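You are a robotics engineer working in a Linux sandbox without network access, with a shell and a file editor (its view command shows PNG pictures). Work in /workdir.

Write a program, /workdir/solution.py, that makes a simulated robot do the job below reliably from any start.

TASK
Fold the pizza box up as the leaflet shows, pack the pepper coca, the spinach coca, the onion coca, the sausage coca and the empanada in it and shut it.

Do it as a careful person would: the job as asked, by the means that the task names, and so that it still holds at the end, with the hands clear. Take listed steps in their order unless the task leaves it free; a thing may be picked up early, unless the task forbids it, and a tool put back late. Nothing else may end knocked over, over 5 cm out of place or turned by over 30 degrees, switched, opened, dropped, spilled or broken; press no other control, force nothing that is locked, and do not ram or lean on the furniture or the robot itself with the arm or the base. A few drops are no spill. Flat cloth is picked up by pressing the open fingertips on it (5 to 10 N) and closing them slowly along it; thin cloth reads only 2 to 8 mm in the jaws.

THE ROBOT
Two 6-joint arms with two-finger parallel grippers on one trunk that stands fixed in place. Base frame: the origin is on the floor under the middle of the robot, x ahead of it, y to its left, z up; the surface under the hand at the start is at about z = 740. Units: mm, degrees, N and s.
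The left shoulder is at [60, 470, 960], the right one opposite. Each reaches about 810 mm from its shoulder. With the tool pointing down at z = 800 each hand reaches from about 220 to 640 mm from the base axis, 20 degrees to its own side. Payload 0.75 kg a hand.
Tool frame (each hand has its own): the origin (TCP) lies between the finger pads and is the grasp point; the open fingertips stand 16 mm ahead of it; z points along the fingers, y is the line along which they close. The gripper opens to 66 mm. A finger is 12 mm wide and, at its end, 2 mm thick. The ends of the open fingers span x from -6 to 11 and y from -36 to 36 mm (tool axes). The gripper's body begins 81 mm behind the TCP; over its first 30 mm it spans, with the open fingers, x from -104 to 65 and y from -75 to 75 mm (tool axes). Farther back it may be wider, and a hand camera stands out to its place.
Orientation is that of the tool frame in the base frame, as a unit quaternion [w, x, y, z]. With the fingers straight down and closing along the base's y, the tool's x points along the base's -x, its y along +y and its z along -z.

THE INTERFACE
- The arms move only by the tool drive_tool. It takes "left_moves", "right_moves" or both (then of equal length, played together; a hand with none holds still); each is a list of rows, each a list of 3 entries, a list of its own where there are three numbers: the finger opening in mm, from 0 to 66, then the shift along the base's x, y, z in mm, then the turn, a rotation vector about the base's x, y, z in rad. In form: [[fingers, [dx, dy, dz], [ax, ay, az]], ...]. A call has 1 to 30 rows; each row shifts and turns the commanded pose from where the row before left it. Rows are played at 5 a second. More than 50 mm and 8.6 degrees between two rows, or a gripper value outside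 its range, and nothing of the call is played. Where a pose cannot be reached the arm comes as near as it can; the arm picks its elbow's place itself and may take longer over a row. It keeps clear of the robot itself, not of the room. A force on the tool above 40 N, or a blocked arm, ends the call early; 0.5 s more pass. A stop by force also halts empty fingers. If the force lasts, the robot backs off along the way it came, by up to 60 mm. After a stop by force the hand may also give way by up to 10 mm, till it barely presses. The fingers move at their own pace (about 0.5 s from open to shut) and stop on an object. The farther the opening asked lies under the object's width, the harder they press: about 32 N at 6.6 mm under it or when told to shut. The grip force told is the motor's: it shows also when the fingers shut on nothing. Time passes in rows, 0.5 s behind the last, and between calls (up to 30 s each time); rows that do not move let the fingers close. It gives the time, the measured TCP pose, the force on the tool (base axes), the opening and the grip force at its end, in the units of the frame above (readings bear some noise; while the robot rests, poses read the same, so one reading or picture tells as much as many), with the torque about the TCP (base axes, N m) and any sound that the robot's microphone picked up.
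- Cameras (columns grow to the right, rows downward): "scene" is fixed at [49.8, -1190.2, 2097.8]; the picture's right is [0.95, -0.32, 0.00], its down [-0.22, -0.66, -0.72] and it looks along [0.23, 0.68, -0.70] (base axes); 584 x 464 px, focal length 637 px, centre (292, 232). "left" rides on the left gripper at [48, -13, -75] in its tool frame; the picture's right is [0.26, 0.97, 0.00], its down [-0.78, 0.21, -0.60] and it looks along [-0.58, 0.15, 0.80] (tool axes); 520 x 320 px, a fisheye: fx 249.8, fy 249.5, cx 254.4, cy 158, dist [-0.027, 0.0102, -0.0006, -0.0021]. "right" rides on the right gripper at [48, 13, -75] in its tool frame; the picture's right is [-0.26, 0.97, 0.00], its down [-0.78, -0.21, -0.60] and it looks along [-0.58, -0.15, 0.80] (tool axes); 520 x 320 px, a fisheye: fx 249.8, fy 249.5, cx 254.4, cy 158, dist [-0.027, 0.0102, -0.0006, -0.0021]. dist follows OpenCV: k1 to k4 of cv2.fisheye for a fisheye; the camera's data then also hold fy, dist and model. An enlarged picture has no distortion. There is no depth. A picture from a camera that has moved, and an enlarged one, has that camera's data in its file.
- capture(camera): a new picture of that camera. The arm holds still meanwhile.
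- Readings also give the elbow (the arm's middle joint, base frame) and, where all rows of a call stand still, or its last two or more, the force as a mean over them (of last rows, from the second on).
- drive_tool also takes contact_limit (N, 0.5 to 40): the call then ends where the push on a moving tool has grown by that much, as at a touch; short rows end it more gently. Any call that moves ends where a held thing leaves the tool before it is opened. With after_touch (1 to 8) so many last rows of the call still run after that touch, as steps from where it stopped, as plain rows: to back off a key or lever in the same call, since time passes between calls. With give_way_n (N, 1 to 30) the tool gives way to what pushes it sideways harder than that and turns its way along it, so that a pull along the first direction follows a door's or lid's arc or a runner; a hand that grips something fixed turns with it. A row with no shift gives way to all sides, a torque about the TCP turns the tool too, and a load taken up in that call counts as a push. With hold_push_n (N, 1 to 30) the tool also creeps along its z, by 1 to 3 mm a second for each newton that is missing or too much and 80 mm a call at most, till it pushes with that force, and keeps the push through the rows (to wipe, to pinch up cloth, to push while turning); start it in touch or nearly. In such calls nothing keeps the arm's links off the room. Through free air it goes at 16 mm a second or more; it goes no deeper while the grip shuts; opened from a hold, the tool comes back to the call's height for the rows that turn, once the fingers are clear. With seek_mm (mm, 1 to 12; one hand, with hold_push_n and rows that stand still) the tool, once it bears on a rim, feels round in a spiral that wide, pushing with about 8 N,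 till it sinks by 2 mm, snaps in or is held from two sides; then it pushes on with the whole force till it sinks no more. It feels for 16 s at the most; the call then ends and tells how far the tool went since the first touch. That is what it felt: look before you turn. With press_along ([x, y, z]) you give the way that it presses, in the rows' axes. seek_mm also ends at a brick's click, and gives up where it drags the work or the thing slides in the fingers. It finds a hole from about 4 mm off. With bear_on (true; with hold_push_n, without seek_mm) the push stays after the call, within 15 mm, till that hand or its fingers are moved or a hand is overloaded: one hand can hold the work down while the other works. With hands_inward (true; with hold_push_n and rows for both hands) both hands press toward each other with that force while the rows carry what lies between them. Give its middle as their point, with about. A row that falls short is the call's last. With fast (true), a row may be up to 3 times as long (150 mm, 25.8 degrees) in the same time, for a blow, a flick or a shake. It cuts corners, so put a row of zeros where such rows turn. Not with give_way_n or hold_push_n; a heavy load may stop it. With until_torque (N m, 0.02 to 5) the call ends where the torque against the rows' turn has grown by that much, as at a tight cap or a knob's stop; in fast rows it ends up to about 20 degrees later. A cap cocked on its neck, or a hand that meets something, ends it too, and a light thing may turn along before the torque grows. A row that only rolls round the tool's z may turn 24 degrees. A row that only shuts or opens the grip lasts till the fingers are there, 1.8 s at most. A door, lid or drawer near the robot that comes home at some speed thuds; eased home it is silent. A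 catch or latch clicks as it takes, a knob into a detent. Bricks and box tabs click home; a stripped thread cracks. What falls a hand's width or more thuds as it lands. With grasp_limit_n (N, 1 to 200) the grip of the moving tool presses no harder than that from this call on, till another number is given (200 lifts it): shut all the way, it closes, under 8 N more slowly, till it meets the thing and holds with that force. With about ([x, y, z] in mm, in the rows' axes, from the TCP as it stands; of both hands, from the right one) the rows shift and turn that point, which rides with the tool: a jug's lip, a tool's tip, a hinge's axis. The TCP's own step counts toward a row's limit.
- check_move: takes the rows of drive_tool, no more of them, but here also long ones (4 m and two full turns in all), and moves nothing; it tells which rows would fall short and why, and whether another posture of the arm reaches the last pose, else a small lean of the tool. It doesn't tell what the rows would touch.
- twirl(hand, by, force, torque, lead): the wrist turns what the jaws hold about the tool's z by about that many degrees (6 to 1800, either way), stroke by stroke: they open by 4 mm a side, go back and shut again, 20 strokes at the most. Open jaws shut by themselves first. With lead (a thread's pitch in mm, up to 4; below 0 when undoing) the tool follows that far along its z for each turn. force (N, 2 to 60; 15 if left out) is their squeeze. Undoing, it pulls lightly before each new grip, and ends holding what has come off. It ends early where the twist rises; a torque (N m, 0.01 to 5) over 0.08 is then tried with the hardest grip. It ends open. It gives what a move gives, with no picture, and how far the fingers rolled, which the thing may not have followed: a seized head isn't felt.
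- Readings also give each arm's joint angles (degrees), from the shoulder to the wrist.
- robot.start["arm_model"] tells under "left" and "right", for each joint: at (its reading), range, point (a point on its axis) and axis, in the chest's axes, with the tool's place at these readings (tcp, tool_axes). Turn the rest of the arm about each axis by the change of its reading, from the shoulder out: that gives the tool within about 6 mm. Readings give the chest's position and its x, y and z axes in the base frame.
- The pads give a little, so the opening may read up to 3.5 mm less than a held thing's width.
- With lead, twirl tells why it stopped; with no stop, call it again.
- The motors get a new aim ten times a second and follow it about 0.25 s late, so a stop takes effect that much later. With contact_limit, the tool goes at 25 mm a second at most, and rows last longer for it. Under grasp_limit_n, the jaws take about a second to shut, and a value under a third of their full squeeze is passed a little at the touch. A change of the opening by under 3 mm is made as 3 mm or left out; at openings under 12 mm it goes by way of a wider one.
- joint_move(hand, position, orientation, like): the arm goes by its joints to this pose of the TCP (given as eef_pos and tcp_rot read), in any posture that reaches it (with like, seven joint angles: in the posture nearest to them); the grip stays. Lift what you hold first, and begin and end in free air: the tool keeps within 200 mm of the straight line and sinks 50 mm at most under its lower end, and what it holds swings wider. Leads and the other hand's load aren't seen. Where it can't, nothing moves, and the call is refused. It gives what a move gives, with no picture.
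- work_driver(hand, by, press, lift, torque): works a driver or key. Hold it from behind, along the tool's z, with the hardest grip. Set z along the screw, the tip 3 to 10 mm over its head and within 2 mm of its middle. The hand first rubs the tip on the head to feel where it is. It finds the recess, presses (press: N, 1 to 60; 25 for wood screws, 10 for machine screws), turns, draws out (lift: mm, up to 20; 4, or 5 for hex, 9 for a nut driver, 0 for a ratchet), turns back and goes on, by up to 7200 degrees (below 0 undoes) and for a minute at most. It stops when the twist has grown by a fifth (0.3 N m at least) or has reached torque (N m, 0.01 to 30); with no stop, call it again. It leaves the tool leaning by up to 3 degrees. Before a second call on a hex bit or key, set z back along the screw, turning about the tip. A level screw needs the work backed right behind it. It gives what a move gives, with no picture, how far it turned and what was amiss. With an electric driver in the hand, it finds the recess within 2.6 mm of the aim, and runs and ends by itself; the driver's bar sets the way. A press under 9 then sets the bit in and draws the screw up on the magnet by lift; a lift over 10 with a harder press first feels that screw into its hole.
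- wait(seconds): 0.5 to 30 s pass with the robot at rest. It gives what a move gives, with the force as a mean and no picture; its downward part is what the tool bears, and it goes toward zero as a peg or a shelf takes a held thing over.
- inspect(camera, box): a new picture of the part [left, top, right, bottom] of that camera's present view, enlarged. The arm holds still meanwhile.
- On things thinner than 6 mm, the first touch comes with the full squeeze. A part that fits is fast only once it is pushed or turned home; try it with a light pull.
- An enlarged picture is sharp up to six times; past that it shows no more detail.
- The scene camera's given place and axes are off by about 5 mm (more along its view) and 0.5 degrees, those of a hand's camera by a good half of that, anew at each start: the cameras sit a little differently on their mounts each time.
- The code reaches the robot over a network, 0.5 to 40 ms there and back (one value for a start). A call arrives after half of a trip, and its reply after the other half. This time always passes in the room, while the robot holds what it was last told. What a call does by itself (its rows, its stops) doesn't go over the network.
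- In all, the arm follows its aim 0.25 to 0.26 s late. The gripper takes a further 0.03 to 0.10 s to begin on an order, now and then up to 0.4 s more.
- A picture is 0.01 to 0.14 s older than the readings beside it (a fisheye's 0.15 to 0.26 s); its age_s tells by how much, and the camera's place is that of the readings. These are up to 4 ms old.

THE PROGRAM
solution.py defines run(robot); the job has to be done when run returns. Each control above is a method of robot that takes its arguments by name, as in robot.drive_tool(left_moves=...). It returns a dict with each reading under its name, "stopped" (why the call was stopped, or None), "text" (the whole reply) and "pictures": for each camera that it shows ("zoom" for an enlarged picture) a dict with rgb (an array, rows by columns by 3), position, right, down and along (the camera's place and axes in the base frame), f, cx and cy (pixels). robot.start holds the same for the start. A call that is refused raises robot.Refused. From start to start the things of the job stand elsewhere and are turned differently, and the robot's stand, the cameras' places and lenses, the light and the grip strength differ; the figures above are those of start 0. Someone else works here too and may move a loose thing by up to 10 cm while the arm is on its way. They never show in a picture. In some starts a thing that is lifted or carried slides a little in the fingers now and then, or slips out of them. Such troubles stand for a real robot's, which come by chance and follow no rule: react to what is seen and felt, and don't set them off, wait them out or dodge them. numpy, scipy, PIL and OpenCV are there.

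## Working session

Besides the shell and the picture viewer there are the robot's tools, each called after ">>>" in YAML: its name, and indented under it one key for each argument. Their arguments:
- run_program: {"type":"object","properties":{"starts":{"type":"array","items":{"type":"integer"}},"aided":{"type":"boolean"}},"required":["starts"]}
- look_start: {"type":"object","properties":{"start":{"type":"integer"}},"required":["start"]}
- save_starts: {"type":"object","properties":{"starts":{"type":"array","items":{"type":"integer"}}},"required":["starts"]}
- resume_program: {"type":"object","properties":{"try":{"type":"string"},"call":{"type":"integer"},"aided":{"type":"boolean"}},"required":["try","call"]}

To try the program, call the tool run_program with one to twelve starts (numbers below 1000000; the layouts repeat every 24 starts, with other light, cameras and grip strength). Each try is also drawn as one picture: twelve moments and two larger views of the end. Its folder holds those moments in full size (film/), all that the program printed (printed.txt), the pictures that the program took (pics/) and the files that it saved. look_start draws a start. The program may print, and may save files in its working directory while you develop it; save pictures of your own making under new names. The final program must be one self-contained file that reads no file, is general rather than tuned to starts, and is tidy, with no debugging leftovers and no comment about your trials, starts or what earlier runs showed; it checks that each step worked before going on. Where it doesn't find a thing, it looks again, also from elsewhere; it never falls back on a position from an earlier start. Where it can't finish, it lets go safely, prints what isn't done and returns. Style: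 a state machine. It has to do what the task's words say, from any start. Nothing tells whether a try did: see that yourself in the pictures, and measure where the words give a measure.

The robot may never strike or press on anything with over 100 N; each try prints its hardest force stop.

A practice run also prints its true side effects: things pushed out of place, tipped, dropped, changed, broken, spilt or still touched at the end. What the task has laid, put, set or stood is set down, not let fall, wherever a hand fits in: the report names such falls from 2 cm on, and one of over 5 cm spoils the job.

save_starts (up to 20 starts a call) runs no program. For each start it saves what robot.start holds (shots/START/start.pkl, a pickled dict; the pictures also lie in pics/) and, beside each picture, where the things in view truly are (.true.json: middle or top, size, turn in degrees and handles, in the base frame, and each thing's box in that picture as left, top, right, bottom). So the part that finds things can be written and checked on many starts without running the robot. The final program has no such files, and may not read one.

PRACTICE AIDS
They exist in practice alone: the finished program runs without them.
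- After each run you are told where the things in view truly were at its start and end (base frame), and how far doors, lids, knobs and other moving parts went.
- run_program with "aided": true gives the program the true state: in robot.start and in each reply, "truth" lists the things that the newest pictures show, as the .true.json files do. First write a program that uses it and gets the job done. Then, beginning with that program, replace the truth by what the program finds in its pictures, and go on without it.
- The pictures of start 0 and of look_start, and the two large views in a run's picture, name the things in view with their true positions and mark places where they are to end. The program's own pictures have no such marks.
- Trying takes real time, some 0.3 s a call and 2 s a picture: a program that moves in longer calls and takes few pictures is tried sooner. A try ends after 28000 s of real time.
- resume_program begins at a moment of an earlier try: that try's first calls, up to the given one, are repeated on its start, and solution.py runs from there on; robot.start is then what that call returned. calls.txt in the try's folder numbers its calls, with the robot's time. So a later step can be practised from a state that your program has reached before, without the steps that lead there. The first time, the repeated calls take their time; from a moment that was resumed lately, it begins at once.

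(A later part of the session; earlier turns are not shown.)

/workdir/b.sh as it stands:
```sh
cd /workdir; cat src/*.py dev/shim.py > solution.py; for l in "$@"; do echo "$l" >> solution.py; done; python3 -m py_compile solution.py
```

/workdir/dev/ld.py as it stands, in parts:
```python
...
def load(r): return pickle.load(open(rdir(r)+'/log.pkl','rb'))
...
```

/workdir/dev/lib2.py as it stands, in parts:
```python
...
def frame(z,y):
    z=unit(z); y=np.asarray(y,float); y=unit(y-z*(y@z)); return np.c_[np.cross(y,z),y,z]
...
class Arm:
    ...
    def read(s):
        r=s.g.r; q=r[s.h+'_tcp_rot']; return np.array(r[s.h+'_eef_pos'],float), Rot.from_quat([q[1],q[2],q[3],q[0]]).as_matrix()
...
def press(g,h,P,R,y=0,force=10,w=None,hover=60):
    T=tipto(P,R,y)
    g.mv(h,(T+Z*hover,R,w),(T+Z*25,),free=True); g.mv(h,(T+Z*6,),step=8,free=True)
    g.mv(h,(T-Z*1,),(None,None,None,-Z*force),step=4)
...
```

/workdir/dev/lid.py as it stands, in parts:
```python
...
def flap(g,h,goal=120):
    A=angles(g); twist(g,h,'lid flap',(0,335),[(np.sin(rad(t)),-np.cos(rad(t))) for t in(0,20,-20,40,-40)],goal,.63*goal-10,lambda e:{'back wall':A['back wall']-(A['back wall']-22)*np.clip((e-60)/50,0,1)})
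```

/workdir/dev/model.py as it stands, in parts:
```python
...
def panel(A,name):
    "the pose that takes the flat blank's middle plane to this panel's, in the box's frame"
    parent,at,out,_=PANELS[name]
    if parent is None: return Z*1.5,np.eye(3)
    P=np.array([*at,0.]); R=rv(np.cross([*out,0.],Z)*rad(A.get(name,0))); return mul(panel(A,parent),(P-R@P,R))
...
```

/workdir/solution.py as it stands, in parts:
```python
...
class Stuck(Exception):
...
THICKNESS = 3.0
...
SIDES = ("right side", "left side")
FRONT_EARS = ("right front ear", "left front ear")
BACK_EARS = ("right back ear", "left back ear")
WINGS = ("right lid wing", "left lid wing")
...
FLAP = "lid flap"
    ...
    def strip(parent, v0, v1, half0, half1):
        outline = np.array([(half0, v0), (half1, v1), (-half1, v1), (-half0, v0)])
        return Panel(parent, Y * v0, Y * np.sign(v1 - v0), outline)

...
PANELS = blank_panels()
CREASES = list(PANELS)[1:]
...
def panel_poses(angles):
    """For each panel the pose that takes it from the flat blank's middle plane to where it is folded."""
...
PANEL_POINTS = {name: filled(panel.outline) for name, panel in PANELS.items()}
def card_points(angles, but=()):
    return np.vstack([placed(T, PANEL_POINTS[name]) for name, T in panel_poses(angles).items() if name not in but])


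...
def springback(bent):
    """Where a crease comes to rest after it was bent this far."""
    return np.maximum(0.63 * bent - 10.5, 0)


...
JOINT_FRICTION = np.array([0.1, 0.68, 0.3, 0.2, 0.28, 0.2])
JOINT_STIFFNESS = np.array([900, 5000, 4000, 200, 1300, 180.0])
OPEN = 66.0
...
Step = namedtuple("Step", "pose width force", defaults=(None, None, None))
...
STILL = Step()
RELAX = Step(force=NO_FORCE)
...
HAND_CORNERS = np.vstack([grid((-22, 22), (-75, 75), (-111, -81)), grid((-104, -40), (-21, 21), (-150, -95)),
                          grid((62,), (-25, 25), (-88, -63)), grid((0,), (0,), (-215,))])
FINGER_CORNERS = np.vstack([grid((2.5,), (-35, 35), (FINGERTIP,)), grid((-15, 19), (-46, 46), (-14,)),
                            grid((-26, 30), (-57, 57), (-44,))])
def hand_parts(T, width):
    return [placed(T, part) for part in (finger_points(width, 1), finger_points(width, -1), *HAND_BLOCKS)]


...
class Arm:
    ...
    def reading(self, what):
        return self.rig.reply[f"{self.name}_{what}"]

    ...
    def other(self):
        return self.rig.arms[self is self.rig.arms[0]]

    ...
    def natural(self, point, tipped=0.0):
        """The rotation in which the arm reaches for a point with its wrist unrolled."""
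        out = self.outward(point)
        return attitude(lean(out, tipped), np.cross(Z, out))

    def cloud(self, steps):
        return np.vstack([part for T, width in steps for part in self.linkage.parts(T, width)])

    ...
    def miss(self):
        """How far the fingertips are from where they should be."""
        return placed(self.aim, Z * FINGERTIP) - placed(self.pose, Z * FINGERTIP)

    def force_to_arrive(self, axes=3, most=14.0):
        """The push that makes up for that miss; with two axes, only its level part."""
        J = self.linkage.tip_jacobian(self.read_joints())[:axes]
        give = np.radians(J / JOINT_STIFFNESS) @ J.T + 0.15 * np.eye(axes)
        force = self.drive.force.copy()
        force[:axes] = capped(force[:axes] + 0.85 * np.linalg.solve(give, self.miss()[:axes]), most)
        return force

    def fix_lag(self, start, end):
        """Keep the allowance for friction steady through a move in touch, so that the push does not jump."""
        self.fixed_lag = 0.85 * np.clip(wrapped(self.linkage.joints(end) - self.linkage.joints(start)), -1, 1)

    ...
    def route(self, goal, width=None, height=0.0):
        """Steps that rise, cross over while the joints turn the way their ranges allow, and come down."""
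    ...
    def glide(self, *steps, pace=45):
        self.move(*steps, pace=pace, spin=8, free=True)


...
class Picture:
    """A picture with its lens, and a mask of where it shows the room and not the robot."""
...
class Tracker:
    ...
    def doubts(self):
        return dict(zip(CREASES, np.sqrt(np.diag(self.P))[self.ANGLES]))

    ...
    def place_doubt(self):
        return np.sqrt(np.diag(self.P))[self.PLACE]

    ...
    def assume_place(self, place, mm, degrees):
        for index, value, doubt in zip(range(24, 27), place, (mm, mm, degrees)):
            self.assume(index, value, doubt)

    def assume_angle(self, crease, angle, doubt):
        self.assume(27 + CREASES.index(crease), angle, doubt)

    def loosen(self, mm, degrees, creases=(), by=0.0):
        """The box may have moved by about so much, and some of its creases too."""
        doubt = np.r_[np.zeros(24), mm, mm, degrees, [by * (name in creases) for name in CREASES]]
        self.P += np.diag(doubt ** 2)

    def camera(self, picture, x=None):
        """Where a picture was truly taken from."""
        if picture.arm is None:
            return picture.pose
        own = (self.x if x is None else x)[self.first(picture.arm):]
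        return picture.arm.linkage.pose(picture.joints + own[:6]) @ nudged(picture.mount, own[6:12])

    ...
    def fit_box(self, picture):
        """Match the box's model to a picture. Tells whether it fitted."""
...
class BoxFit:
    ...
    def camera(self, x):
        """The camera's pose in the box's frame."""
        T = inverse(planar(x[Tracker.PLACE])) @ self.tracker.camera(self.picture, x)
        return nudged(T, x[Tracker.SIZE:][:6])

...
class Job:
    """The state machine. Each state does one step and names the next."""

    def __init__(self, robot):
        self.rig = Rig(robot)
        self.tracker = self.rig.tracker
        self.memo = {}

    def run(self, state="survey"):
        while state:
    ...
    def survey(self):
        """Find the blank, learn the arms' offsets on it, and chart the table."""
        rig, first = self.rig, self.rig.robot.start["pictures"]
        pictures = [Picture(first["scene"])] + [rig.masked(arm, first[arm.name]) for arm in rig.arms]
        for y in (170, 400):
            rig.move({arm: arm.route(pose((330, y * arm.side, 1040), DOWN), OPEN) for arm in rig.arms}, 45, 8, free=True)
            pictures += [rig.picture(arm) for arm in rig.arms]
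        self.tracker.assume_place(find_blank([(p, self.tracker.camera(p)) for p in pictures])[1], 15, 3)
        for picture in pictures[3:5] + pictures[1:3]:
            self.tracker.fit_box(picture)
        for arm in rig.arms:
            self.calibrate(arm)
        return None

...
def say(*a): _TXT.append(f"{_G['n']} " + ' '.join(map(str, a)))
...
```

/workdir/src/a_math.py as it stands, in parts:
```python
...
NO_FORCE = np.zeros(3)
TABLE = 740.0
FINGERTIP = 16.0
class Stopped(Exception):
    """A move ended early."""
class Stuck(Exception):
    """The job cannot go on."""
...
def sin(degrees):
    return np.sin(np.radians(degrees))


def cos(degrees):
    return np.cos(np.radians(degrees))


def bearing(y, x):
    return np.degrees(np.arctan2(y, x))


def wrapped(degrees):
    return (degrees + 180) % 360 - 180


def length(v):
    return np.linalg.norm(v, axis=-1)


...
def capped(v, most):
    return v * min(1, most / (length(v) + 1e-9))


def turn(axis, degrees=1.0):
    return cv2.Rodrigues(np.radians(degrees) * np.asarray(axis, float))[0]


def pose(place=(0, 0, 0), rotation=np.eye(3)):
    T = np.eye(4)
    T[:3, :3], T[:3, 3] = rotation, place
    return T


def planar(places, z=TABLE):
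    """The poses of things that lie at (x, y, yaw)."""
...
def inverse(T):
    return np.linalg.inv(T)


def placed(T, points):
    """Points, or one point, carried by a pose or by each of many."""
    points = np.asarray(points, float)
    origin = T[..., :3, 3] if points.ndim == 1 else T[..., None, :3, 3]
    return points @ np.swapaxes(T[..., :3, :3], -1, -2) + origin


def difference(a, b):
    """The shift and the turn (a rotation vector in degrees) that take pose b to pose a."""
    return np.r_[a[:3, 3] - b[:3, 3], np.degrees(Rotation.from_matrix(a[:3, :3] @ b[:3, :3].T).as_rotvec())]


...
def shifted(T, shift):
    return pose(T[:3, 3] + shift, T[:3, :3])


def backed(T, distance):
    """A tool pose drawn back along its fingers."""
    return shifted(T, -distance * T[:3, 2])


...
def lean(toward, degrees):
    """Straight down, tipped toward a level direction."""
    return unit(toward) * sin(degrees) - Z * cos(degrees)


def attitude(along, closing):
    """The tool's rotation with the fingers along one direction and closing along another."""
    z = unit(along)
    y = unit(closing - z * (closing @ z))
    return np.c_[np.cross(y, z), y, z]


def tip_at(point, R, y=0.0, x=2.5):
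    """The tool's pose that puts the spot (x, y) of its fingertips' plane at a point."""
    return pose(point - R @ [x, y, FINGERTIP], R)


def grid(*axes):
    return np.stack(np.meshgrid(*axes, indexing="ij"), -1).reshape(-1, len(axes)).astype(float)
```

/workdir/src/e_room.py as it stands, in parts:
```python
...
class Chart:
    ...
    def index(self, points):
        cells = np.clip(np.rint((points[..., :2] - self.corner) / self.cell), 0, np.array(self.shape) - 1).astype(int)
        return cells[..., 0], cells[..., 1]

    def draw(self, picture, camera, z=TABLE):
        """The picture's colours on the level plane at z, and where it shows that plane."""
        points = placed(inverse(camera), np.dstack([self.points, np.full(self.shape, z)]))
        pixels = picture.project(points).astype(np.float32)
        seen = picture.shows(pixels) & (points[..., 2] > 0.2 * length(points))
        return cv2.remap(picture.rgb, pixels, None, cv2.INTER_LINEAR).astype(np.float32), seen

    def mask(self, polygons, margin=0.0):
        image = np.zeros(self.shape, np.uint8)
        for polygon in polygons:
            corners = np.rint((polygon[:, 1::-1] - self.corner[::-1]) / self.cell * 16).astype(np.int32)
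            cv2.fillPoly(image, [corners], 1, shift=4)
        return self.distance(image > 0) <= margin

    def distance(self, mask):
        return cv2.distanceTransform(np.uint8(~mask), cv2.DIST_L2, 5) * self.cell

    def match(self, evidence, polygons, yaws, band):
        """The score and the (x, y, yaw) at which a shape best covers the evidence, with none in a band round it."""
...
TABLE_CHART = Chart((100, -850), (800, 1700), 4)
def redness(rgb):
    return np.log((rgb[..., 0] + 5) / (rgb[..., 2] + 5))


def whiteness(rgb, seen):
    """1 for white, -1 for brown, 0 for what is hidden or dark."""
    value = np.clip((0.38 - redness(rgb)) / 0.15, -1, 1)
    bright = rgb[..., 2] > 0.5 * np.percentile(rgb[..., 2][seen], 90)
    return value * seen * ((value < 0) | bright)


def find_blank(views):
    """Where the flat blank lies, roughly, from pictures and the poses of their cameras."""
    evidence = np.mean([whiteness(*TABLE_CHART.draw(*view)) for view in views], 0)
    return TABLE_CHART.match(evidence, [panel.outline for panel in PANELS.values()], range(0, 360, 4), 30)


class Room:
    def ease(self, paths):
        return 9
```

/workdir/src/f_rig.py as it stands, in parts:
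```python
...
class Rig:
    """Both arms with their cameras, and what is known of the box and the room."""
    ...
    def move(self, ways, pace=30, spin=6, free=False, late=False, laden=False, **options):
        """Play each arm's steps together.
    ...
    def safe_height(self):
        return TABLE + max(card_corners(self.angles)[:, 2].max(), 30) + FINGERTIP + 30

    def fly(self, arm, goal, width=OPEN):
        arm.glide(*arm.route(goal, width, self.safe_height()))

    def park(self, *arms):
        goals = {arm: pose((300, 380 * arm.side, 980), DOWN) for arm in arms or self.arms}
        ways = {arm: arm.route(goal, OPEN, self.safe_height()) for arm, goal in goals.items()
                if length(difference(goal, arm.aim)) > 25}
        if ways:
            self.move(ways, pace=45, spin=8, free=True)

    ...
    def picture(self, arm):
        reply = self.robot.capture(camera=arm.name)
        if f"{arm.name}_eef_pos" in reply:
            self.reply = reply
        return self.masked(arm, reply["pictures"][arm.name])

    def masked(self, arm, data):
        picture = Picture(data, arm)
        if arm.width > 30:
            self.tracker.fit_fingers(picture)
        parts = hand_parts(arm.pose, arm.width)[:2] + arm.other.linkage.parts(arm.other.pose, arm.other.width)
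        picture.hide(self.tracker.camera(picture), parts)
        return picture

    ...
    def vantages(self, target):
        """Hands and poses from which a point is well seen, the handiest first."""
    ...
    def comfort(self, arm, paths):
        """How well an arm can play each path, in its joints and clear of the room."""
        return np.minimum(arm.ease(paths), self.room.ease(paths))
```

View /workdir/view/m.png

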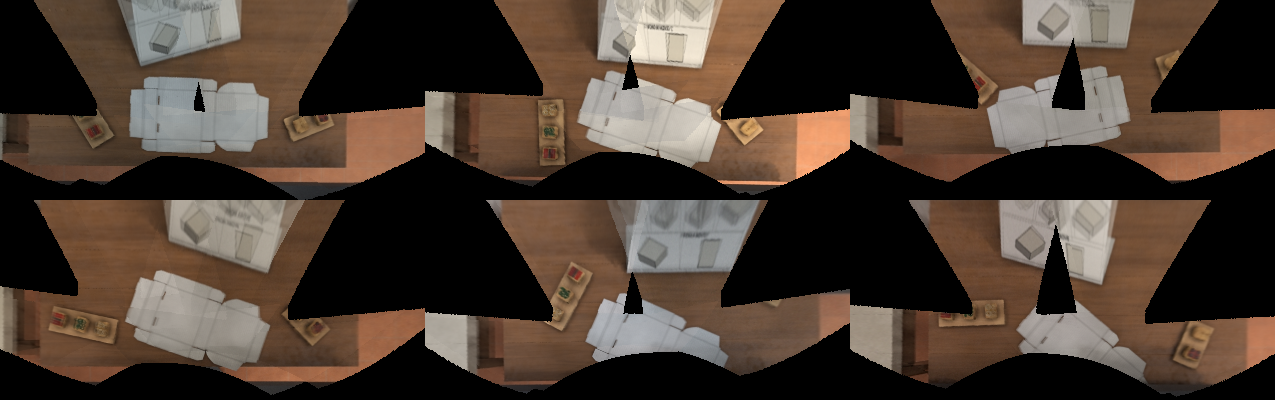

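```bash
cd /workdir; cat > /tmp/t.py <<'E'
import json,numpy as np
from collections import defaultdict
D=defaultdict(list);S={}
for st in range(24):
    T={}
    for c in ('scene','left','right'):
        for t in json.load(open(f'/workdir/shots/{st}/pics/000_{c}.true.json'))['things']: T[t['name']]=t
    b=T['pizza box']; a=np.radians(b['yaw']); R=np.array([[np.cos(a),np.sin(a)],[-np.sin(a),np.cos(a)]])
    for n,t in T.items():
        if n.startswith('pizza box '): D[n[10:]].append(R@(np.array(t['centre'][:2])-b['centre'][:2])); S[n[10:]]=t['size']
for n in sorted(D): print(n,np.mean(D[n],0).round(1),S[n],end=' | ')
E
python3 /tmp/t.py
cd src; python3 - <<'E'
s=open('e_room.py').read()
s=s[:s.index('class Room:')]+'''class Room:
    """How high things stand on and round the table: the robot's stand, the leaflet and the boards."""
    BOARDS = ((265, 100), (180, 100))
    STAND_EDGE, STAND_TOP = 170, 833
    LEAFLET_SLOPE, LEAFLET_HEIGHT, LADEN_BOARD = 1.5, 275, 32
    FIRM_FROM = 280

    def __init__(self):
        self.boards = []
        self.leaflet = np.zeros(TABLE_CHART.shape, bool)
        self.update()

    def chart(self, views, box):
        """Find the leaflet and the boards in pictures taken while the flat blank lies at this pose."""
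        chart = TABLE_CHART
        blank = chart.mask([placed(box, np.pad(panel.outline, ((0, 0), (0, 1)))) for panel in PANELS.values()], 10)
        white = np.array([whiteness(*chart.draw(*view)) for view in views])
        ahead = (chart.points[..., 0] > 400) & ~blank
        solid = ahead & (white.max(0) > 0.5) & ((white < -0.5).sum(0) < 0.34 * (white > 0.5).sum(0))
        solid = cv2.morphologyEx(np.uint8(solid), cv2.MORPH_OPEN, np.ones((4, 4), np.uint8))
        self.leaflet = cv2.morphologyEx(solid, cv2.MORPH_CLOSE, np.ones((15, 15), np.uint8)) > 0
        self.find_boards(views, blank | self.leaflet)

    def find_boards(self, views, taken):
        chart, total, count = TABLE_CHART, 0, 0
        for view in views:
            rgb, seen = chart.draw(*view, TABLE + 10)
            wood = seen & (redness(rgb) > 0.4) & ~taken
            if wood.sum() > 500:
                yellow = np.log(rgb + 3) @ [-0.6, 1, -0.4]
                total, count = total + wood * np.clip((yellow - np.median(yellow[wood])) / 0.06 - 0.6, -1, 1), count + wood
        evidence, self.boards = total / np.maximum(count, 1), []
        for side in (1, -1):
            half = np.where(side * chart.points[..., 1] > 0, evidence, -1)
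            found = [(*chart.match(half, [rectangle(*size)[:, :2]], range(0, 180, 4), 16), size) for size in self.BOARDS]
            score, place, size = max(found, key=lambda match: match[0])
            if score > 0.5:
                self.boards.append((place, size))
        self.update()

    def update(self):
        chart = TABLE_CHART
        boards = chart.mask([placed(planar(place), rectangle(*size)) for place, size in self.boards])
        slope = np.minimum(chart.distance(~self.leaflet) * self.LEAFLET_SLOPE, self.LEAFLET_HEIGHT)
        heights = np.maximum(slope, boards * self.LADEN_BOARD)
        stand = chart.points[..., 0] <= self.STAND_EDGE
        heights[stand] = self.STAND_TOP - TABLE
        self.room_left = chart.distance(boards | self.leaflet)
        levels = np.arange(0, 300, 10)
        spans = np.array([chart.distance(heights > level) for level in levels], np.float32)
        above = np.maximum(levels[:, None] - levels - 5, 0)
        self.gaps = np.array([np.hypot(spans, rise[:, None, None]).min(0) for rise in above], np.float32)

    def gap(self, points):
        """How far points are from the things in the room."""
        level = np.clip((points[..., 2] - TABLE) // 10, 0, len(self.gaps) - 1).astype(int)
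        return self.gaps[(level, *TABLE_CHART.index(points))]

    def ease(self, paths):
        """How well the hand stays clear of the room along each path; below 0 it does not."""
        body, fingers = placed(paths, HAND_CORNERS), placed(paths, FINGER_CORNERS)
        return np.min([(self.gap(body).min(-1) - 8) / 6, (self.gap(fingers).min(-1) - 4) / 6,
                       (body[..., 2].min(-1) - TABLE - 12) / 6], axis=(0, -1))

    def card_gap(self, boxes, angles):
        """How far the box, at each of these poses, lies from the boards and the leaflet."""
        rim = np.unique(np.rint(card_points(angles)[:, :2] / 12) * 12, axis=0)
        rim = rim[(cKDTree(rim).query(rim, 5)[0][:, -1] > 13)]
        return self.room_left[TABLE_CHART.index(placed(boxes, np.pad(rim, ((0, 0), (0, 1)))))].min(-1)
'''
open('e_room.py','w').write(s)
s=open('a_math.py').read()
s+='''

def rectangle(long, wide):
    return np.array([(1, 1, 0), (-1, 1, 0), (-1, -1, 0), (1, -1, 0)]) * [long / 2, wide / 2, 0]
'''
open('a_math.py','w').write(s)
s=open('f_rig.py').read()
s=s.replace('''        return np.minimum(arm.ease(paths), self.room.ease(paths))
''','''        ease = np.array(arm.ease(paths))
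        likely = ease > 0
        ease[likely] = np.minimum(ease[likely], self.room.ease(paths[likely]))
        return ease

    def inspect(self, creases=(), within=1.0, spot=None):
        """Look at the box until its place and these creases are known well. Tells whether they are."""
        poses = panel_poses(self.angles)
        middles = [placed(poses[name], PANEL_POINTS[name].mean(0)) for name in creases]
        spot = np.mean(middles + [Y * 30], 0) * [1, 1, 0] if spot is None else spot
        for arm, view in self.vantages(placed(self.box, spot)):
            self.park(arm.other)
            self.fly(arm, view)
            if not self.look(arm):
                self.tracker.loosen(15, 4)
            elif self.tracker.place_doubt[2] < 1 and all(self.tracker.doubts[name] < within for name in creases):
                return True
        return False
''')
open('f_rig.py','w').write(s)
E
cat > g_skills.py <<'E'


# ---------------------------------------------------------------- moves on the box

class Skill:
    """A move that can be made in several ways, each given by a few tool poses in the box's frame."""
    ENOUGH = 1.2

    def __init__(self, rig, angles=None):
        self.rig, self.tracker = rig, rig.tracker
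        self.angles = rig.angles if angles is None else angles
        self.arm = None

    def ways(self):
        """Each way's drawback, followed by its settings."""
        raise NotImplementedError

    def setup(self, *settings):
        raise NotImplementedError

    def outline(self):
        """The poses that the hand must be able to take, in their order."""
        raise NotImplementedError

    def firm_spots(self):
        """The points that the hand presses on, which need the table under them."""
        return [np.zeros(3)]

    def ratings(self, boxes):
        """The comfort and the merit of each way for each arm, with the box at each of these poses."""
        paths, spots, drawbacks = [], [], []
        for drawback, *settings in self.ways():
            self.setup(*settings)
            paths.append(self.outline())
            spots.append(self.firm_spots())
            drawbacks.append(drawback)
        paths = boxes[:, None, None] @ np.array(paths)
        firm = (placed(boxes[:, None], np.array(spots))[..., 0].min(-1) - Room.FIRM_FROM) / 5 + 1
        comfort = np.minimum([self.rig.comfort(arm, paths) for arm in self.rig.arms], firm)
        return comfort, np.minimum(comfort, self.ENOUGH) - np.array(drawbacks) * np.clip(comfort, 0.3, 1)

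    def comfort(self, boxes):
        return np.concatenate([self.ratings(part)[0].max((0, 2)) for part in np.array_split(boxes, len(boxes) // 500 + 1)])

    def choose(self, variety=0):
        """Settle on the best way; with some variety, on one of the next best."""
        comfort, merit = (rating[:, 0] for rating in self.ratings(self.rig.box[None]))
        ranked = np.argsort(-merit, axis=None)
        ranked = ranked[:max(1, (merit > max(merit.max() - 0.5, 0.2)).sum())]
        arm, way = np.unravel_index(ranked[variety % len(ranked)], merit.shape)
        self.arm = self.rig.arms[arm]
        self.setup(*list(self.ways())[way][1:])
        return self

    def step(self, T=None, width=None, force=None):
        """A step given in the box's frame."""
        box = self.rig.box
        return Step(None if T is None else box @ T, width, None if force is None else box[:3, :3] @ force)

    def tip(self, y=0.0, x=2.5):
        """Where a spot of the fingertips' plane is, in the box's frame."""
        return placed(inverse(self.rig.box) @ self.arm.pose, [x, y, FINGERTIP])

    def swept(self, width=OPEN):
        """The room that the arm needs for this move."""
        path = list(self.rig.box @ np.array(self.outline()))
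        return self.arm.cloud([(T, width) for T in path + [shifted(path[0], 70 * Z), shifted(path[-1], 70 * Z)]])

    def sight(self, T, width=OPEN):
        """Hover at a pose and take a close look at the box."""
        self.rig.fly(self.arm, self.rig.box @ T, width)
        self.tracker.loosen(2.5, 1)
        if not self.rig.look(self.arm):
            raise Stopped("the box is not where it was")

    def hover(self, T, width=None):
        """Come to rest at a pose in free air."""
        for _ in range(3):
            self.arm.glide(self.step(T, width), pace=15)
            if length(difference(self.arm.aim, self.rig.box @ T)[:3]) < 1.2:
                break


def pressing_poses(rig, arm, spots, boxes, rolls=(0,), turns=(0,)):
    """Poses in which shut fingertips press on the card while the box is at each of these poses, with their merits."""
    raised = card_points(rig.angles)
    raised = cKDTree(np.vstack([raised[raised[:, 2] > 8], Z * 1e3]))
    paths, drawbacks = [], []
    for spot in spots:
        points = placed(boxes, np.r_[spot, THICKNESS])
        if points[:, 0].min() < Room.FIRM_FROM:
            continue
        for tipped, swerve, roll in product((0, 12, 24, 36), turns, rolls):
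            if tipped or not swerve:
                R = turn(Z, swerve) @ arm.natural(points.mean(0), tipped) @ turn(Z, roll)
                paths.append([tip_at(point, R) for point in points])
                drawbacks.append(tipped / 50 + abs(roll) / 300 + abs(swerve) / 300)
    if not paths:
        return []
    paths, fingers = np.array(paths), np.vstack(hand_parts(np.eye(4), 0)[:2])
    return [(min(comfort, 1) - drawback, path) for comfort, drawback, path in zip(rig.comfort(arm, paths), drawbacks, paths)
            if comfort > 0.1 and raised.query(placed(inverse(boxes) @ path, fingers), distance_upper_bound=12)[0].min() > 9]


def touch_down(rig, goals, force):
    """Bring shut fingertips down on the card and press."""
    height = rig.safe_height()
    rig.move({arm: arm.route(shifted(T, 25 * Z), 0, height) for arm, T in goals.items()}, 45, 8, free=True)
    rig.move({arm: [Step(shifted(T, 6 * Z))] for arm, T in goals.items()}, 10, free=True)
    rig.move({arm: [Step(T), Step(force=-force * Z)] for arm, T in goals.items()}, 4)


def lift_off(rig, *arms):
    rig.move({arm: [RELAX, Step(shifted(arm.aim, 12 * Z)), Step(shifted(arm.aim, 80 * Z))] for arm in arms}, 35, free=True)


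def hold_down(rig, arm, spots, avoid, force=20):
    """Hold the box to the table with one hand, clear of the points that the other one will sweep."""
    tree, best = cKDTree(avoid), []
    for merit, (T,) in pressing_poses(rig, arm, spots, rig.box[None], (0, -45, 45), (0, -35, 35)):
        gap = tree.query(arm.cloud([(T, 0)])[::3], distance_upper_bound=70)[0].min()
        best.append((merit + (min(gap, 60) - 60) / 15 - length(placed(inverse(rig.box), T[:3, 3])[:2] - spots[0]) / 200, gap, T))
    _, gap, T = max(best, key=lambda way: way[0], default=(0, 0, None))
    if gap < 25:
        raise Stopped("no room for a hand to hold the box")
    touch_down(rig, {arm: T}, force)


def drag(rig, goal, force=9.0):
    """Slide the box toward a place with a fingertip of each hand on it."""
    start = rig.tracker.place
    way = np.r_[goal[:2] - start[:2], wrapped(goal[2] - start[2])]
    spots = grid((0, -45, 45, -75, 75), (-55, 0, 55, 180, 230, 280))
    if abs(rig.angles["front wall"]) < 2:
        spots = np.r_[spots, grid((0, -60, 60), (-120,))]
    for share in (1, 0.6, 0.3):
        boxes = planar([start, start + way * share])
        options = [sorted(pressing_poses(rig, arm, spots, boxes), key=lambda option: -option[0]) for arm in rig.arms]
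        pairs = [(min(a[0], b[0]) + min(apart, 360) / 150, a[1], b[1]) for a, b in product(*options)
                 for apart in [(a[1] - b[1])[:, 1, 3].min()] if apart > 200]
        for _, *paths in sorted(pairs, key=lambda pair: -pair[0])[:12]:
            left, right = (arm.cloud([(T, 0) for T in path]) for arm, path in zip(rig.arms, paths))
            if cKDTree(left).query(right)[0].min() > 35:
                return slide(rig, {arm: path[0] for arm, path in zip(rig.arms, paths)}, way * share, force)
    raise Stuck("the box cannot be reached with both hands")


def slide(rig, starts, way, force):
    place = rig.tracker.place

    def at(arm, share):
        spot = placed(inverse(planar(place)) @ starts[arm], [2.5, 0, FINGERTIP])
        return tip_at(placed(planar(place + way * share), spot), starts[arm][:3, :3])

    touch_down(rig, starts, force)
    travel = {arm: (at(arm, 1) - at(arm, 0))[:3, 3] for arm in starts}
    shares = np.linspace(0, 1, int(max(map(length, travel.values())) / 8) + 3)[1:]
    rig.tracker.assume_place(place + way, 10, 3)
    rig.move({arm: [Step(at(arm, share), None, capped(travel[arm] / 2, force / 2) - force * Z) for share in shares] + [STILL]
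              for arm in starts})
    for _ in range(4):
        if max(length(arm.miss()[:2]) for arm in starts) < 2.5:
            break
        rig.move({arm: [Step(force=arm.force_to_arrive(2, 12)), STILL] for arm in starts})
    rig.move({arm: [Step(force=-force * Z)] for arm in starts})
    lift_off(rig, *starts)


class FlapSkill(Skill):
    """A move on a side, a wing or the flap while the panel that it hangs on lies flat."""
    LEEWAY = {**dict.fromkeys(SIDES, 65), **dict.fromkeys(WINGS, 35), FLAP: 55}

    def __init__(self, rig, name, angles=None):
        super().__init__(rig, angles)
        self.name, self.panel = name, PANELS[name]
        self.out, self.axis = self.panel.out, np.cross(self.panel.out, Z)
        self.span = ((self.panel.outline - self.panel.crease[:2]) @ self.out[:2]).max()

    def ways(self):
        for along, heading, tipped in product((0, -0.5, 0.5, -1, 1), (1, -1), (6, 12, 18)):
            yield tipped / 40 + abs(along) / 5, along, heading, tipped

    def setup(self, along, heading, tipped):
        """The fingers close across the crease and lean a little along it, so that one corner of each tip leads."""
        self.hinge = self.panel.crease + self.axis * along * self.LEEWAY[self.name]
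        R = attitude(lean(self.axis * heading, tipped), np.cross(Z, self.axis * heading))
        self.outer = np.sign(R[:, 1] @ self.out)
        self.upright = turn(Z, -6 * np.sign(np.cross(Z, R[:, 0]) @ self.out)) @ R

    def finger_at(self, point, tilt, width, finger):
        """The pose with the outer (1) or the inner (-1) fingertip at a point, tilted the way the card folds."""
        return tip_at(point, turn(self.axis, tilt) @ self.upright, finger * self.outer * width / 2, 7.5)


class Pry(FlapSkill):
    """Start a crease from flat: one fingertip pins the card inside it, the other lifts the free edge."""
    GAP, FIRST_TILT, LAST_TILT = 62.5, -3.3, 38

    def anchor(self):
        return self.hinge - self.out * (self.GAP - self.span) + THICKNESS * Z

    def firm_spots(self):
        return [self.anchor()]

    def outline(self):
        return [self.finger_at(self.anchor(), tilt, width, -1) for tilt, width in ((0, OPEN), (20, 60), (40, 57))]

    def pinned(self, anchor, tilt, width, squeeze=0.0, force=None):
        return self.step(self.finger_at(anchor, tilt, width, -1), width - squeeze, force)

    def bear(self, reading):
        """The push that brings the force read to about so much."""
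        felt = self.arm.felt
        lacking = np.sqrt(max(reading ** 2 - felt[:2] @ felt[:2], 100)) - felt[2]
        return -Z * np.clip(-self.arm.drive.force[2] + np.clip(0.8 * lacking, -8, 8), 8, 34) - 2 * self.out

    def run(self):
        arm, anchor, tilt = self.arm, self.anchor(), self.FIRST_TILT
        self.sight(self.finger_at(anchor + 70 * Z, tilt, OPEN, -1))
        self.hover(self.finger_at(anchor + 14 * Z, tilt, OPEN, -1))
        arm.glide(self.pinned(anchor + 6 * Z, tilt, OPEN), pace=12)
        self.tracker.loosen(8, 3, [self.name], 12)
        arm.move(self.pinned(anchor, tilt, OPEN), Step(force=-12 * Z), pace=3, grasp_limit_n=200)
        arm.fix_lag(*(self.pinned(anchor, t, self.GAP).pose for t in (tilt, 16)))
        push = -20 * Z - 2 * self.out
        arm.move(self.pinned(anchor, tilt, OPEN, 0, push), self.pinned(anchor, tilt, self.GAP, 6), STILL, STILL, late=True)
        arm.move(self.step(force=self.bear(31)))
        for bent in (3, 9, 14, 18, 22, 26, 31, 37, 44, 52):
            width = arm.width
            anchor = np.r_[self.tip(-self.outer * width / 2, 7.5)[:2], THICKNESS]
            needed = bearing(self.span * sin(bent) - THICKNESS, self.span * cos(bent) + max(width + 2 - self.span, 0)) + 0.5
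            if needed > self.LAST_TILT + 3 or width < self.span - 9:
                break
            tilt = min(needed, self.LAST_TILT)
            arm.move(self.pinned(anchor, tilt, width, min(11, 6 + bent / 3), self.bear(31 if bent < 19 else 27)), spin=4)
            if bent > 3 and arm.reading("grip_force") < 3:
                break
        self.tracker.assume_angle(self.name, max(float(springback(bent)) - 4, self.angles[self.name]), 9)
        self.let_go(anchor, tilt)

    def let_go(self, anchor, tilt):
        """Slide the box back to where it lay, then open while the hand rights itself."""
        arm, width = self.arm, self.arm.width
        arm.move(Step(force=-6 * Z))
        arm.fixed_lag = None
        back = capped(self.anchor() - anchor, 14)
        anchor, count = anchor + back, max(int((OPEN - width) / 6), 3)
        righting = [self.pinned(anchor, tilt + (10 - tilt) * (k / count) ** 2, width + (OPEN - width) * k / (count - 1))
                    for k in range(1, count)] + [self.pinned(anchor, 10, OPEN)]
        arm.move(self.pinned(anchor, tilt, width, 0, back / 5 - 6 * Z)._replace(width=None), *righting, RELAX,
                 self.pinned(anchor + 15 * Z, 5, OPEN), pace=15, spin=8, late=True)
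        arm.glide(self.pinned(anchor + 60 * Z, 0, OPEN))


class Press(FlapSkill):
    """Fold a started crease over with the pad of the outer finger, while the other hand holds the box."""
    TILT, WIDTH, FROM_EDGE, MOMENT = -6, 60.0, 11.0, 200.0

    def __init__(self, rig, name, goal=150.0, seconds=0.0, angles=None):
        super().__init__(rig, name, angles)
        self.goal, self.seconds = goal, seconds
        self.start = float(np.clip(self.angles.get(name, 0), 6, 110))

    def firm_spots(self):
        return [self.hinge - 12 * self.out]

    def contact(self, angle):
        """Where the fingertip is when the card stands at an angle: under its edge at first, then on its back."""
        along, back = self.out * cos(angle) + Z * sin(angle), self.out * sin(angle) - Z * cos(angle)
        edge = self.hinge + (Z + back) * THICKNESS / 2 + self.span * along
        if angle >= 80:
            return edge - self.FROM_EDGE * along
        first = min(self.span * sin(self.start) - 1.5, self.FROM_EDGE)
        below = np.interp(angle, (50, 80), (first, self.FROM_EDGE))
        return edge - below * (Z + 0.19 * self.out)

    def at(self, angle, off=0.0):
        return self.finger_at(self.contact(angle) + off, self.TILT, self.WIDTH, 1)

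    def outline(self):
        return [self.at(self.start, 7 * self.out), self.at(70), self.at(self.goal)]

    def push(self, angle, bent):
        """The force on card that is bent so far beyond its rest."""
        strength = self.MOMENT / (self.span - self.FROM_EDGE) * np.clip(bent / 40, 0, 1)
        return strength * (Z * cos(angle) - self.out * sin(angle)) - self.out * np.interp(angle, (45, 80), (3, 0))

    def reached(self):
        inward, up = (self.tip(self.outer * self.WIDTH / 2, 7.5) - self.hinge - Z * THICKNESS / 2) @ np.c_[-self.out, Z]
        return 180 - bearing(up, inward) + np.degrees(THICKNESS / 2 / np.hypot(inward, up))

    def run(self):
        rig, arm = self.rig, self.arm
        if self.name in SIDES:
            spots = grid((0, -55, 55), (0, -50, 50, 115, -115))
        else:
            spots = grid((0, -55, 55), (230, 280, 180, 115, 50))
        hold_down(rig, arm.other, spots, self.swept())
        clear = 7 * self.out + (self.span * sin(self.start) + 10 - self.contact(self.start)[2]) * Z
        self.sight(self.at(self.start, clear + 40 * Z), self.WIDTH)
        self.start = float(np.clip(rig.angles[self.name], 6, 110))
        self.hover(self.at(self.start, clear))
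        self.hover(self.at(self.start, 7 * self.out))
        self.tracker.loosen(4, 2, CREASES, 0.5)
        self.tracker.assume_angle(self.name, (self.start + springback(self.goal)) / 2, 30)
        angles = np.linspace(self.start, self.goal, int((self.goal - self.start) / 6) + 2)
        arm.move(self.step(self.at(self.start), None, self.push(self.start, 0)), STILL, pace=3)
        arm.move(*(self.step(self.at(a), None, self.push(a, a - self.start)) for a in angles[1:]), STILL)
        aim = self.goal
        for _ in range(3):
            if abs(self.goal - self.reached()) < 1.5:
                break
            aim += np.clip(0.8 * (self.goal - self.reached()), -8, 8)
            arm.move(self.step(self.at(aim)), STILL)
        rig.wait(self.seconds)
        rest = springback(self.goal)
        arm.move(*(self.step(self.at(a), None, self.push(a, a - rest - 10) * (a > rest)) for a in np.linspace(aim, rest, 9)[1:]))
        arm.glide(self.step(self.at(rest, 10 * self.out), None, NO_FORCE), self.step(self.at(rest, 10 * self.out + 50 * Z)), pace=20)
        lift_off(rig, arm.other)
        if self.name in SIDES:
            self.tracker.loosen(0, 0, [name for name in CREASES if PANELS[name].parent == self.name], 10)


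class Twist(Skill):
    """Fold an ear in: pinch it from above and swing it round its crease, while the other hand holds the box."""

    def __init__(self, rig, name, goal=160.0, seconds=0.0, angles=None):
        super().__init__(rig, angles)
        self.name, self.goal, self.seconds = name, goal, seconds
        self.panel, self.start = PANELS[name], self.angles.get(name, 0)
        self.depth = np.interp(goal, (155, 168), (20, 13))

    def ways(self):
        return [(0, 1), (0, -1)]

    def setup(self, flip):
        self.flip = flip

    def at(self, angle, above=0.0):
        side = self.panel.parent
        up = PANELS[side].out
        spot = self.panel.crease + up * (49.4 - self.depth + above) + self.panel.out * (36 + self.depth / 3)
        poses = panel_poses({side: min(self.angles.get(side, 90), 91), self.name: angle})
        return poses[self.name] @ tip_at(spot, attitude(-up, Z * self.flip))

    def outline(self):
        return [self.at(angle) for angle in np.linspace(self.start, self.goal, 5)]

    def run(self):
        rig, arm, v = self.rig, self.arm, self.panel.out[1]
        spots = grid((0, -50, 50), (140, 190, 240) if v < 0 else (-140, -175, -50))
        hold_down(rig, arm.other, spots, self.swept(30))
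        self.sight(self.at(self.start, 75), 40)
        self.angles, self.start = rig.angles, rig.angles[self.name]
        self.hover(self.at(self.start, self.depth + 12), 30)
        rest = springback(self.goal) + 3 * (self.seconds > 0)
        self.tracker.loosen(4, 2, [self.panel.parent], 1.5)
        self.tracker.assume_angle(self.name, (self.start + rest) / 2, 30)
        arm.move(self.step(self.at(self.start)), pace=10)
        arm.move(Step(width=0), STILL, grasp_limit_n=200)
        arm.move(*(self.step(self.at(a)) for a in np.linspace(self.start, self.goal, 22)[1:]), STILL, spin=8)
        rig.wait(self.seconds)
        arm.move(*(self.step(self.at(a)) for a in np.linspace(self.goal, rest, 10)[1:]), spin=8)
        arm.glide(Step(width=22), STILL, self.step(self.at(rest, 70)), pace=30)
        lift_off(rig, arm.other)
E
cat > z_job.py <<'E'


# ---------------------------------------------------------------- the job

class Job:
    """The state machine. Each state does one step and names the next."""
    AT_EASE = 0.35

    def __init__(self, robot):
        self.rig = Rig(robot)
        self.tracker = self.rig.tracker
        self.tries, self.bends = {}, {}

    def run(self, state="survey"):
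        while state:
            try:
                state = self.step(state)
            except Stopped:
                state = "recover"

    def step(self, state):
        return getattr(self, state)()

    def attempt(self, what, most):
        """Count a try at something, and tell how many came before it."""
        self.tries[what] = self.tries.get(what, 0) + 1
        if self.tries[what] > most:
            raise Stuck(f"{what} did not work in {most} tries")
        return self.tries[what] - 1

    # ---- finding things

    def survey(self):
        """Find the blank, learn the arms' offsets on it, and chart the table."""
        rig, first = self.rig, self.rig.robot.start["pictures"]
        pictures = [rig.masked(arm, first[arm.name]) for arm in rig.arms]
        for y, tipped in ((170, -12), (170, 15), (450, 18), (420, -8)):
            views = {arm: pose((330 + 3 * tipped, y * arm.side, 1060), attitude(lean(X, tipped), Y)) for arm in rig.arms}
            rig.move({arm: arm.route(view, OPEN) for arm, view in views.items()}, 45, 8, free=True)
            pictures += [rig.picture(arm) for arm in rig.arms]
        views = [(picture, self.tracker.camera(picture)) for picture in [Picture(first["scene"])] + pictures[:6]]
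        self.tracker.assume_place(find_blank(views)[1], 15, 3)
        for picture in pictures[2:6] + pictures[:2]:
            self.tracker.fit_box(picture)
        rig.room.chart([(picture, self.tracker.camera(picture)) for picture in pictures], rig.box)
        for arm in rig.arms:
            self.calibrate(arm)
        rig.room.chart([(picture, self.tracker.camera(picture)) for picture in pictures], rig.box)
        return "decide"

    def calibrate(self, arm):
        rig = self.rig
        spots = placed(rig.box, grid((-40, 0, 40), range(-100, 260, 20), (0,)))
        spot = spots[(abs(length((spots - arm.linkage.shoulder)[:, :2]) - 470) + abs(spots[:, 0] - 380) / 3).argmin()]
        for shift, tipped, roll in (((-20, 50, 140), 0, 0), ((30, 20, 130), 10, -50), ((0, 0, 110), 10, 50)):
            point = spot + np.multiply(shift, [1, arm.side, 1])
            rig.fly(arm, pose(point, arm.natural(point, tipped) @ turn(Z, roll * arm.side)))
            rig.look(arm)
        rig.park(arm)

    def recover(self):
        """After a move that ended early: let go, draw back and look again."""
        rig = self.rig
        self.attempt("getting clear", 25)
        for arm in rig.arms:
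            arm.fixed_lag = None
        rig.move({arm: [Step(None, max(arm.width, 24), NO_FORCE), STILL] for arm in rig.arms})
        rig.move({arm: [Step(backed(arm.aim, 60))] for arm in rig.arms if arm.aim[2, 3] < 900} or {rig.arms[0]: [STILL]}, 15, free=True)
        self.tracker.loosen(15, 5, CREASES, 1)
        rig.inspect([name for name, doubt in self.tracker.doubts.items() if doubt > 2.5])
        return "decide"

    # ---- choosing the next step

    def decide(self):
        angles = self.rig.angles
        if any(angles[name] < 89 for name in SIDES):
            return "fold_side"
        if any(angles[name] < 74 for name in FRONT_EARS) or any(angles[name] < 89 for name in BACK_EARS):
            return "fold_ear"
        return None

    def groups(self):
        """The moves that lie ahead, in groups that one place of the box should suit."""
        rig, sides = self.rig, dict.fromkeys(SIDES, 90)
        return {"sides": [skill for name in SIDES for skill in (Pry(rig, name, {}), Press(rig, name, angles={}))],
                "ears": [Twist(rig, name, 170, angles=sides) for name in FRONT_EARS + BACK_EARS]}

    def make_room_for(self, skill, group):
        """Slide the box to where a move can be made, unless it lies so. Tells whether it did lie so."""
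        rig, here = self.rig, self.tracker.place
        now = skill.comfort(rig.box[None])[0]
        if now > self.AT_EASE:
            return True
        straight = 180 * np.round(here[2] / 180)
        places = grid(range(340, 440, 8), range(-150, 200, 16), straight + np.arange(-30, 31, 6))
        gap = np.min([rig.room.card_gap(planar(here + (places - here) * share), rig.angles) + 20 * (1 - share)
                      for share in (0.33, 0.67, 1)], 0)
        places, gap = places[gap > 10], gap[gap > 10]
        comfort = np.minimum(skill.comfort(planar(places)), 1)
        keep = comfort > min(comfort.max(initial=0) - 0.3, 0.6)
        if not keep.any() or comfort.max() < now + 0.15:
            if now < 0:
                raise Stuck("there is no place where the hands reach the box")
            return True
        places, merit = places[keep], (3 * comfort + np.minimum(gap, 30) / 30)[keep]
        groups = self.groups()
        for weight, name in zip((1, 0.3), list(groups)[list(groups).index(group):]):
            merit += weight * sum(np.clip(other.comfort(planar(places)), 0, 1) for other in groups[name])
        self.attempt("sliding the box", 20)
        drag(rig, places[(merit - length((places - here) * [1, 1, 3]) / 300).argmax()])
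        rig.inspect()
        return False

    def bend_for(self, name, rest, first):
        """How far to bend a crease so that it comes to rest at an angle, learning from the last try."""
        last, now = self.bends.get(name), self.rig.angles[name]
        return first if last is None else last + (rest - now) / 0.63 * (abs(rest - now) < 15)

    # ---- folding

    def fold_flap(self, name, group, rest, first_bend, seconds):
        """One step in folding a side, a wing or the flap."""
        rig = self.rig
        if rig.angles[name] < 7:
            skill, what, most = Pry(rig, name), f"lifting the {name}", 10
        else:
            skill, what, most = Press(rig, name, self.bend_for(name, rest, first_bend), seconds), f"folding the {name}", 7
        if self.make_room_for(skill, group):
            skill.choose(self.attempt(what, most) // 2)
            rig.park(skill.arm.other)
            skill.run()
            if isinstance(skill, Press):
                self.bends[name] = skill.goal
            rig.inspect([name for name, doubt in self.tracker.doubts.items() if doubt > 2.5], 2 if isinstance(skill, Pry) else 1)
        return "decide"

    def fold_side(self):
        angles = self.rig.angles
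        name = min((name for name in SIDES if angles[name] < 89), key=lambda name: angles[name] > 7)
        return self.fold_flap(name, "sides", 92.5, 150, 45)

    def fold_ear(self):
        rig, angles = self.rig, self.rig.angles
        name = next(name for name in FRONT_EARS + BACK_EARS if angles[name] < (74 if name in FRONT_EARS else 89))
        rest, first, seconds = (82, 155, 0) if name in FRONT_EARS else (95, 168, 30)
        skill = Twist(rig, name, min(self.bend_for(name, rest, first), 180), seconds)
        if self.make_room_for(skill, "ears"):
            self.attempt(f"folding the {name}", 6)
            rig.park(skill.choose().arm.other)
            skill.run()
            self.bends[name] = skill.goal
            rig.inspect([name], 1.5)
        return "decide"


def run(robot):
    Job(robot).run()
E
cat > ../dev/fake.py <<'E'
"offline dry run: ideal arms, no pictures; creases follow the priors"
import sys,pickle,time; st=int(sys.argv[1]); src=open('/workdir/solution.py').read(); exec(src)
import json,os; os.chdir('/tmp'); T={}
for c in ('scene','left','right'):
    for t in json.load(open(f'/workdir/shots/{st}/pics/000_{c}.true.json'))['things']: T[t['name']]=t
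class Fake:
    class Refused(Exception): pass
    def __init__(s): s.start=pickle.load(open(f'/workdir/shots/{st}/start.pkl','rb')); s.r={k:v for k,v in s.start.items() if k!='pictures'}
    def drive_tool(s,**kw):
        r=dict(s.r)
        for h in('left','right'):
            rows=kw.get(h+'_moves')
            if not rows: continue
            assert len(rows)<=30; p=np.array(r[h+'_eef_pos']); R=Rotation.from_quat(np.roll(r[h+'_tcp_rot'],-1))
            for w,d,a in rows: assert 0<=w<=66 and length(d)<50 and length(a)<.15; p=p+d; R=Rotation.from_rotvec(a)*R
            r[h+'_eef_pos']=p; r[h+'_tcp_rot']=np.roll(R.as_quat(),1); r[h+'_width']=w; r[h+'_grip_force']=10; r[h+'_contact_force']=[0,0,30]; r['time']+=len(rows)/5
        s.r=r; return r
    def wait(s,seconds): return s.r
JOINT_STIFFNESS*=1e4; JOINT_FRICTION*=0
def survey(s):
    b=T['pizza box']; s.tracker.assume_place([*b['centre'][:2],b['yaw']],1,.1); p=Picture(s.rig.robot.start['pictures']['scene']); s.rig.room.chart([(p,p.pose)],s.rig.box); s.rig.room.boards=[]
    for names,size in ((('pepper coca','spinach coca','onion coca'),(265,100)),(('sausage coca','empanada'),(180,100))):
        F=[np.array(T[n]['centre']) for n in names if n in T]
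        if len(F)==len(names): d=F[-1]-F[0]; s.rig.room.boards.append((np.r_[np.mean(F,0)[:2],bearing(d[1],d[0])],size))
    s.rig.room.update(); return 'decide'
Job.survey=survey
def look(s,arm):
    s.tracker.P[24:,24:]=np.eye(17)*.01; return True
Rig.look=look
def after(cls,f):
    old=cls.run
    def run(s):
        say(cls.__name__,getattr(s,'name',''),s.arm.name,round(float(s.rig.comfort(s.arm,s.rig.box@np.array(s.outline()))),1)) if V else 0; old(s)
        for n,a in f(s).items(): s.tracker.assume_angle(n,a,.1)
    cls.run=run
V=len(sys.argv)>2
after(Pry,lambda s:{s.name:17}); after(Press,lambda s:{s.name:springback(s.goal)+8*(s.seconds>0)}); after(Twist,lambda s:{s.name:springback(s.goal)-4+5*(s.seconds>0)})
if os.path.exists('/workdir/dev/fake2.py'): exec(open('/workdir/dev/fake2.py').read())
_p=print; print=lambda *a:0; run(Fake()); last=None; out=[]
for l in _TXT:
    w=l.split()
    if V and 'decide>' not in l: _p(l)
    elif '>' in w[1] and 'CRASH' not in l:
        if w[2:5]!=last: out.append(f"{w[1].split('>')[0]}({','.join(w[2:5])})"); last=w[2:5]
    elif not V: out.append(l[-160:].strip())
_p(st,*out)
E
cd ..; sh b.sh; python3 dev/fake.py 21 v
```

```text
0 survey>decide 376 18 171 
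1 Pry right side left 1.5
14 fold_side>decide 376 18 171 RS=17
14 Pry left side right 1.4
26 fold_side>decide 376 18 171 LS=17
27 Press right side left 0.8
42 fold_side>decide 376 18 171 RS=92
43 Press left side right 1.2
58 fold_side>decide 376 18 171 LS=92
59 Twist right front ear left 3.3
72 fold_ear>decide 376 18 171 RFE=83
72 Twist left front ear left 1.6
85 fold_ear>decide 376 18 171 LFE=83
86 Twist right back ear right 0.5
100 fold_ear>decide 376 18 171 RBE=96
100 Twist left back ear right 1.6
114 fold_ear>decide 376 18 171 LBE=96
114 end real 4s cpu 4s sim 186s
21 decide(376,18,171)Traceback (most recent call last):
  File "/tmp/t.py", line 10, in <module>
    if n.startswith('pizza box '): D[n[10:]].append(R@(np.array(t['centre'][:2])-b['centre'][:2])); S[n[10:]]=t['size']
                                                                ~^^^^^^^^^^
KeyError: 'centre'
<string>:859: RuntimeWarning: overflow encountered in multiply
```

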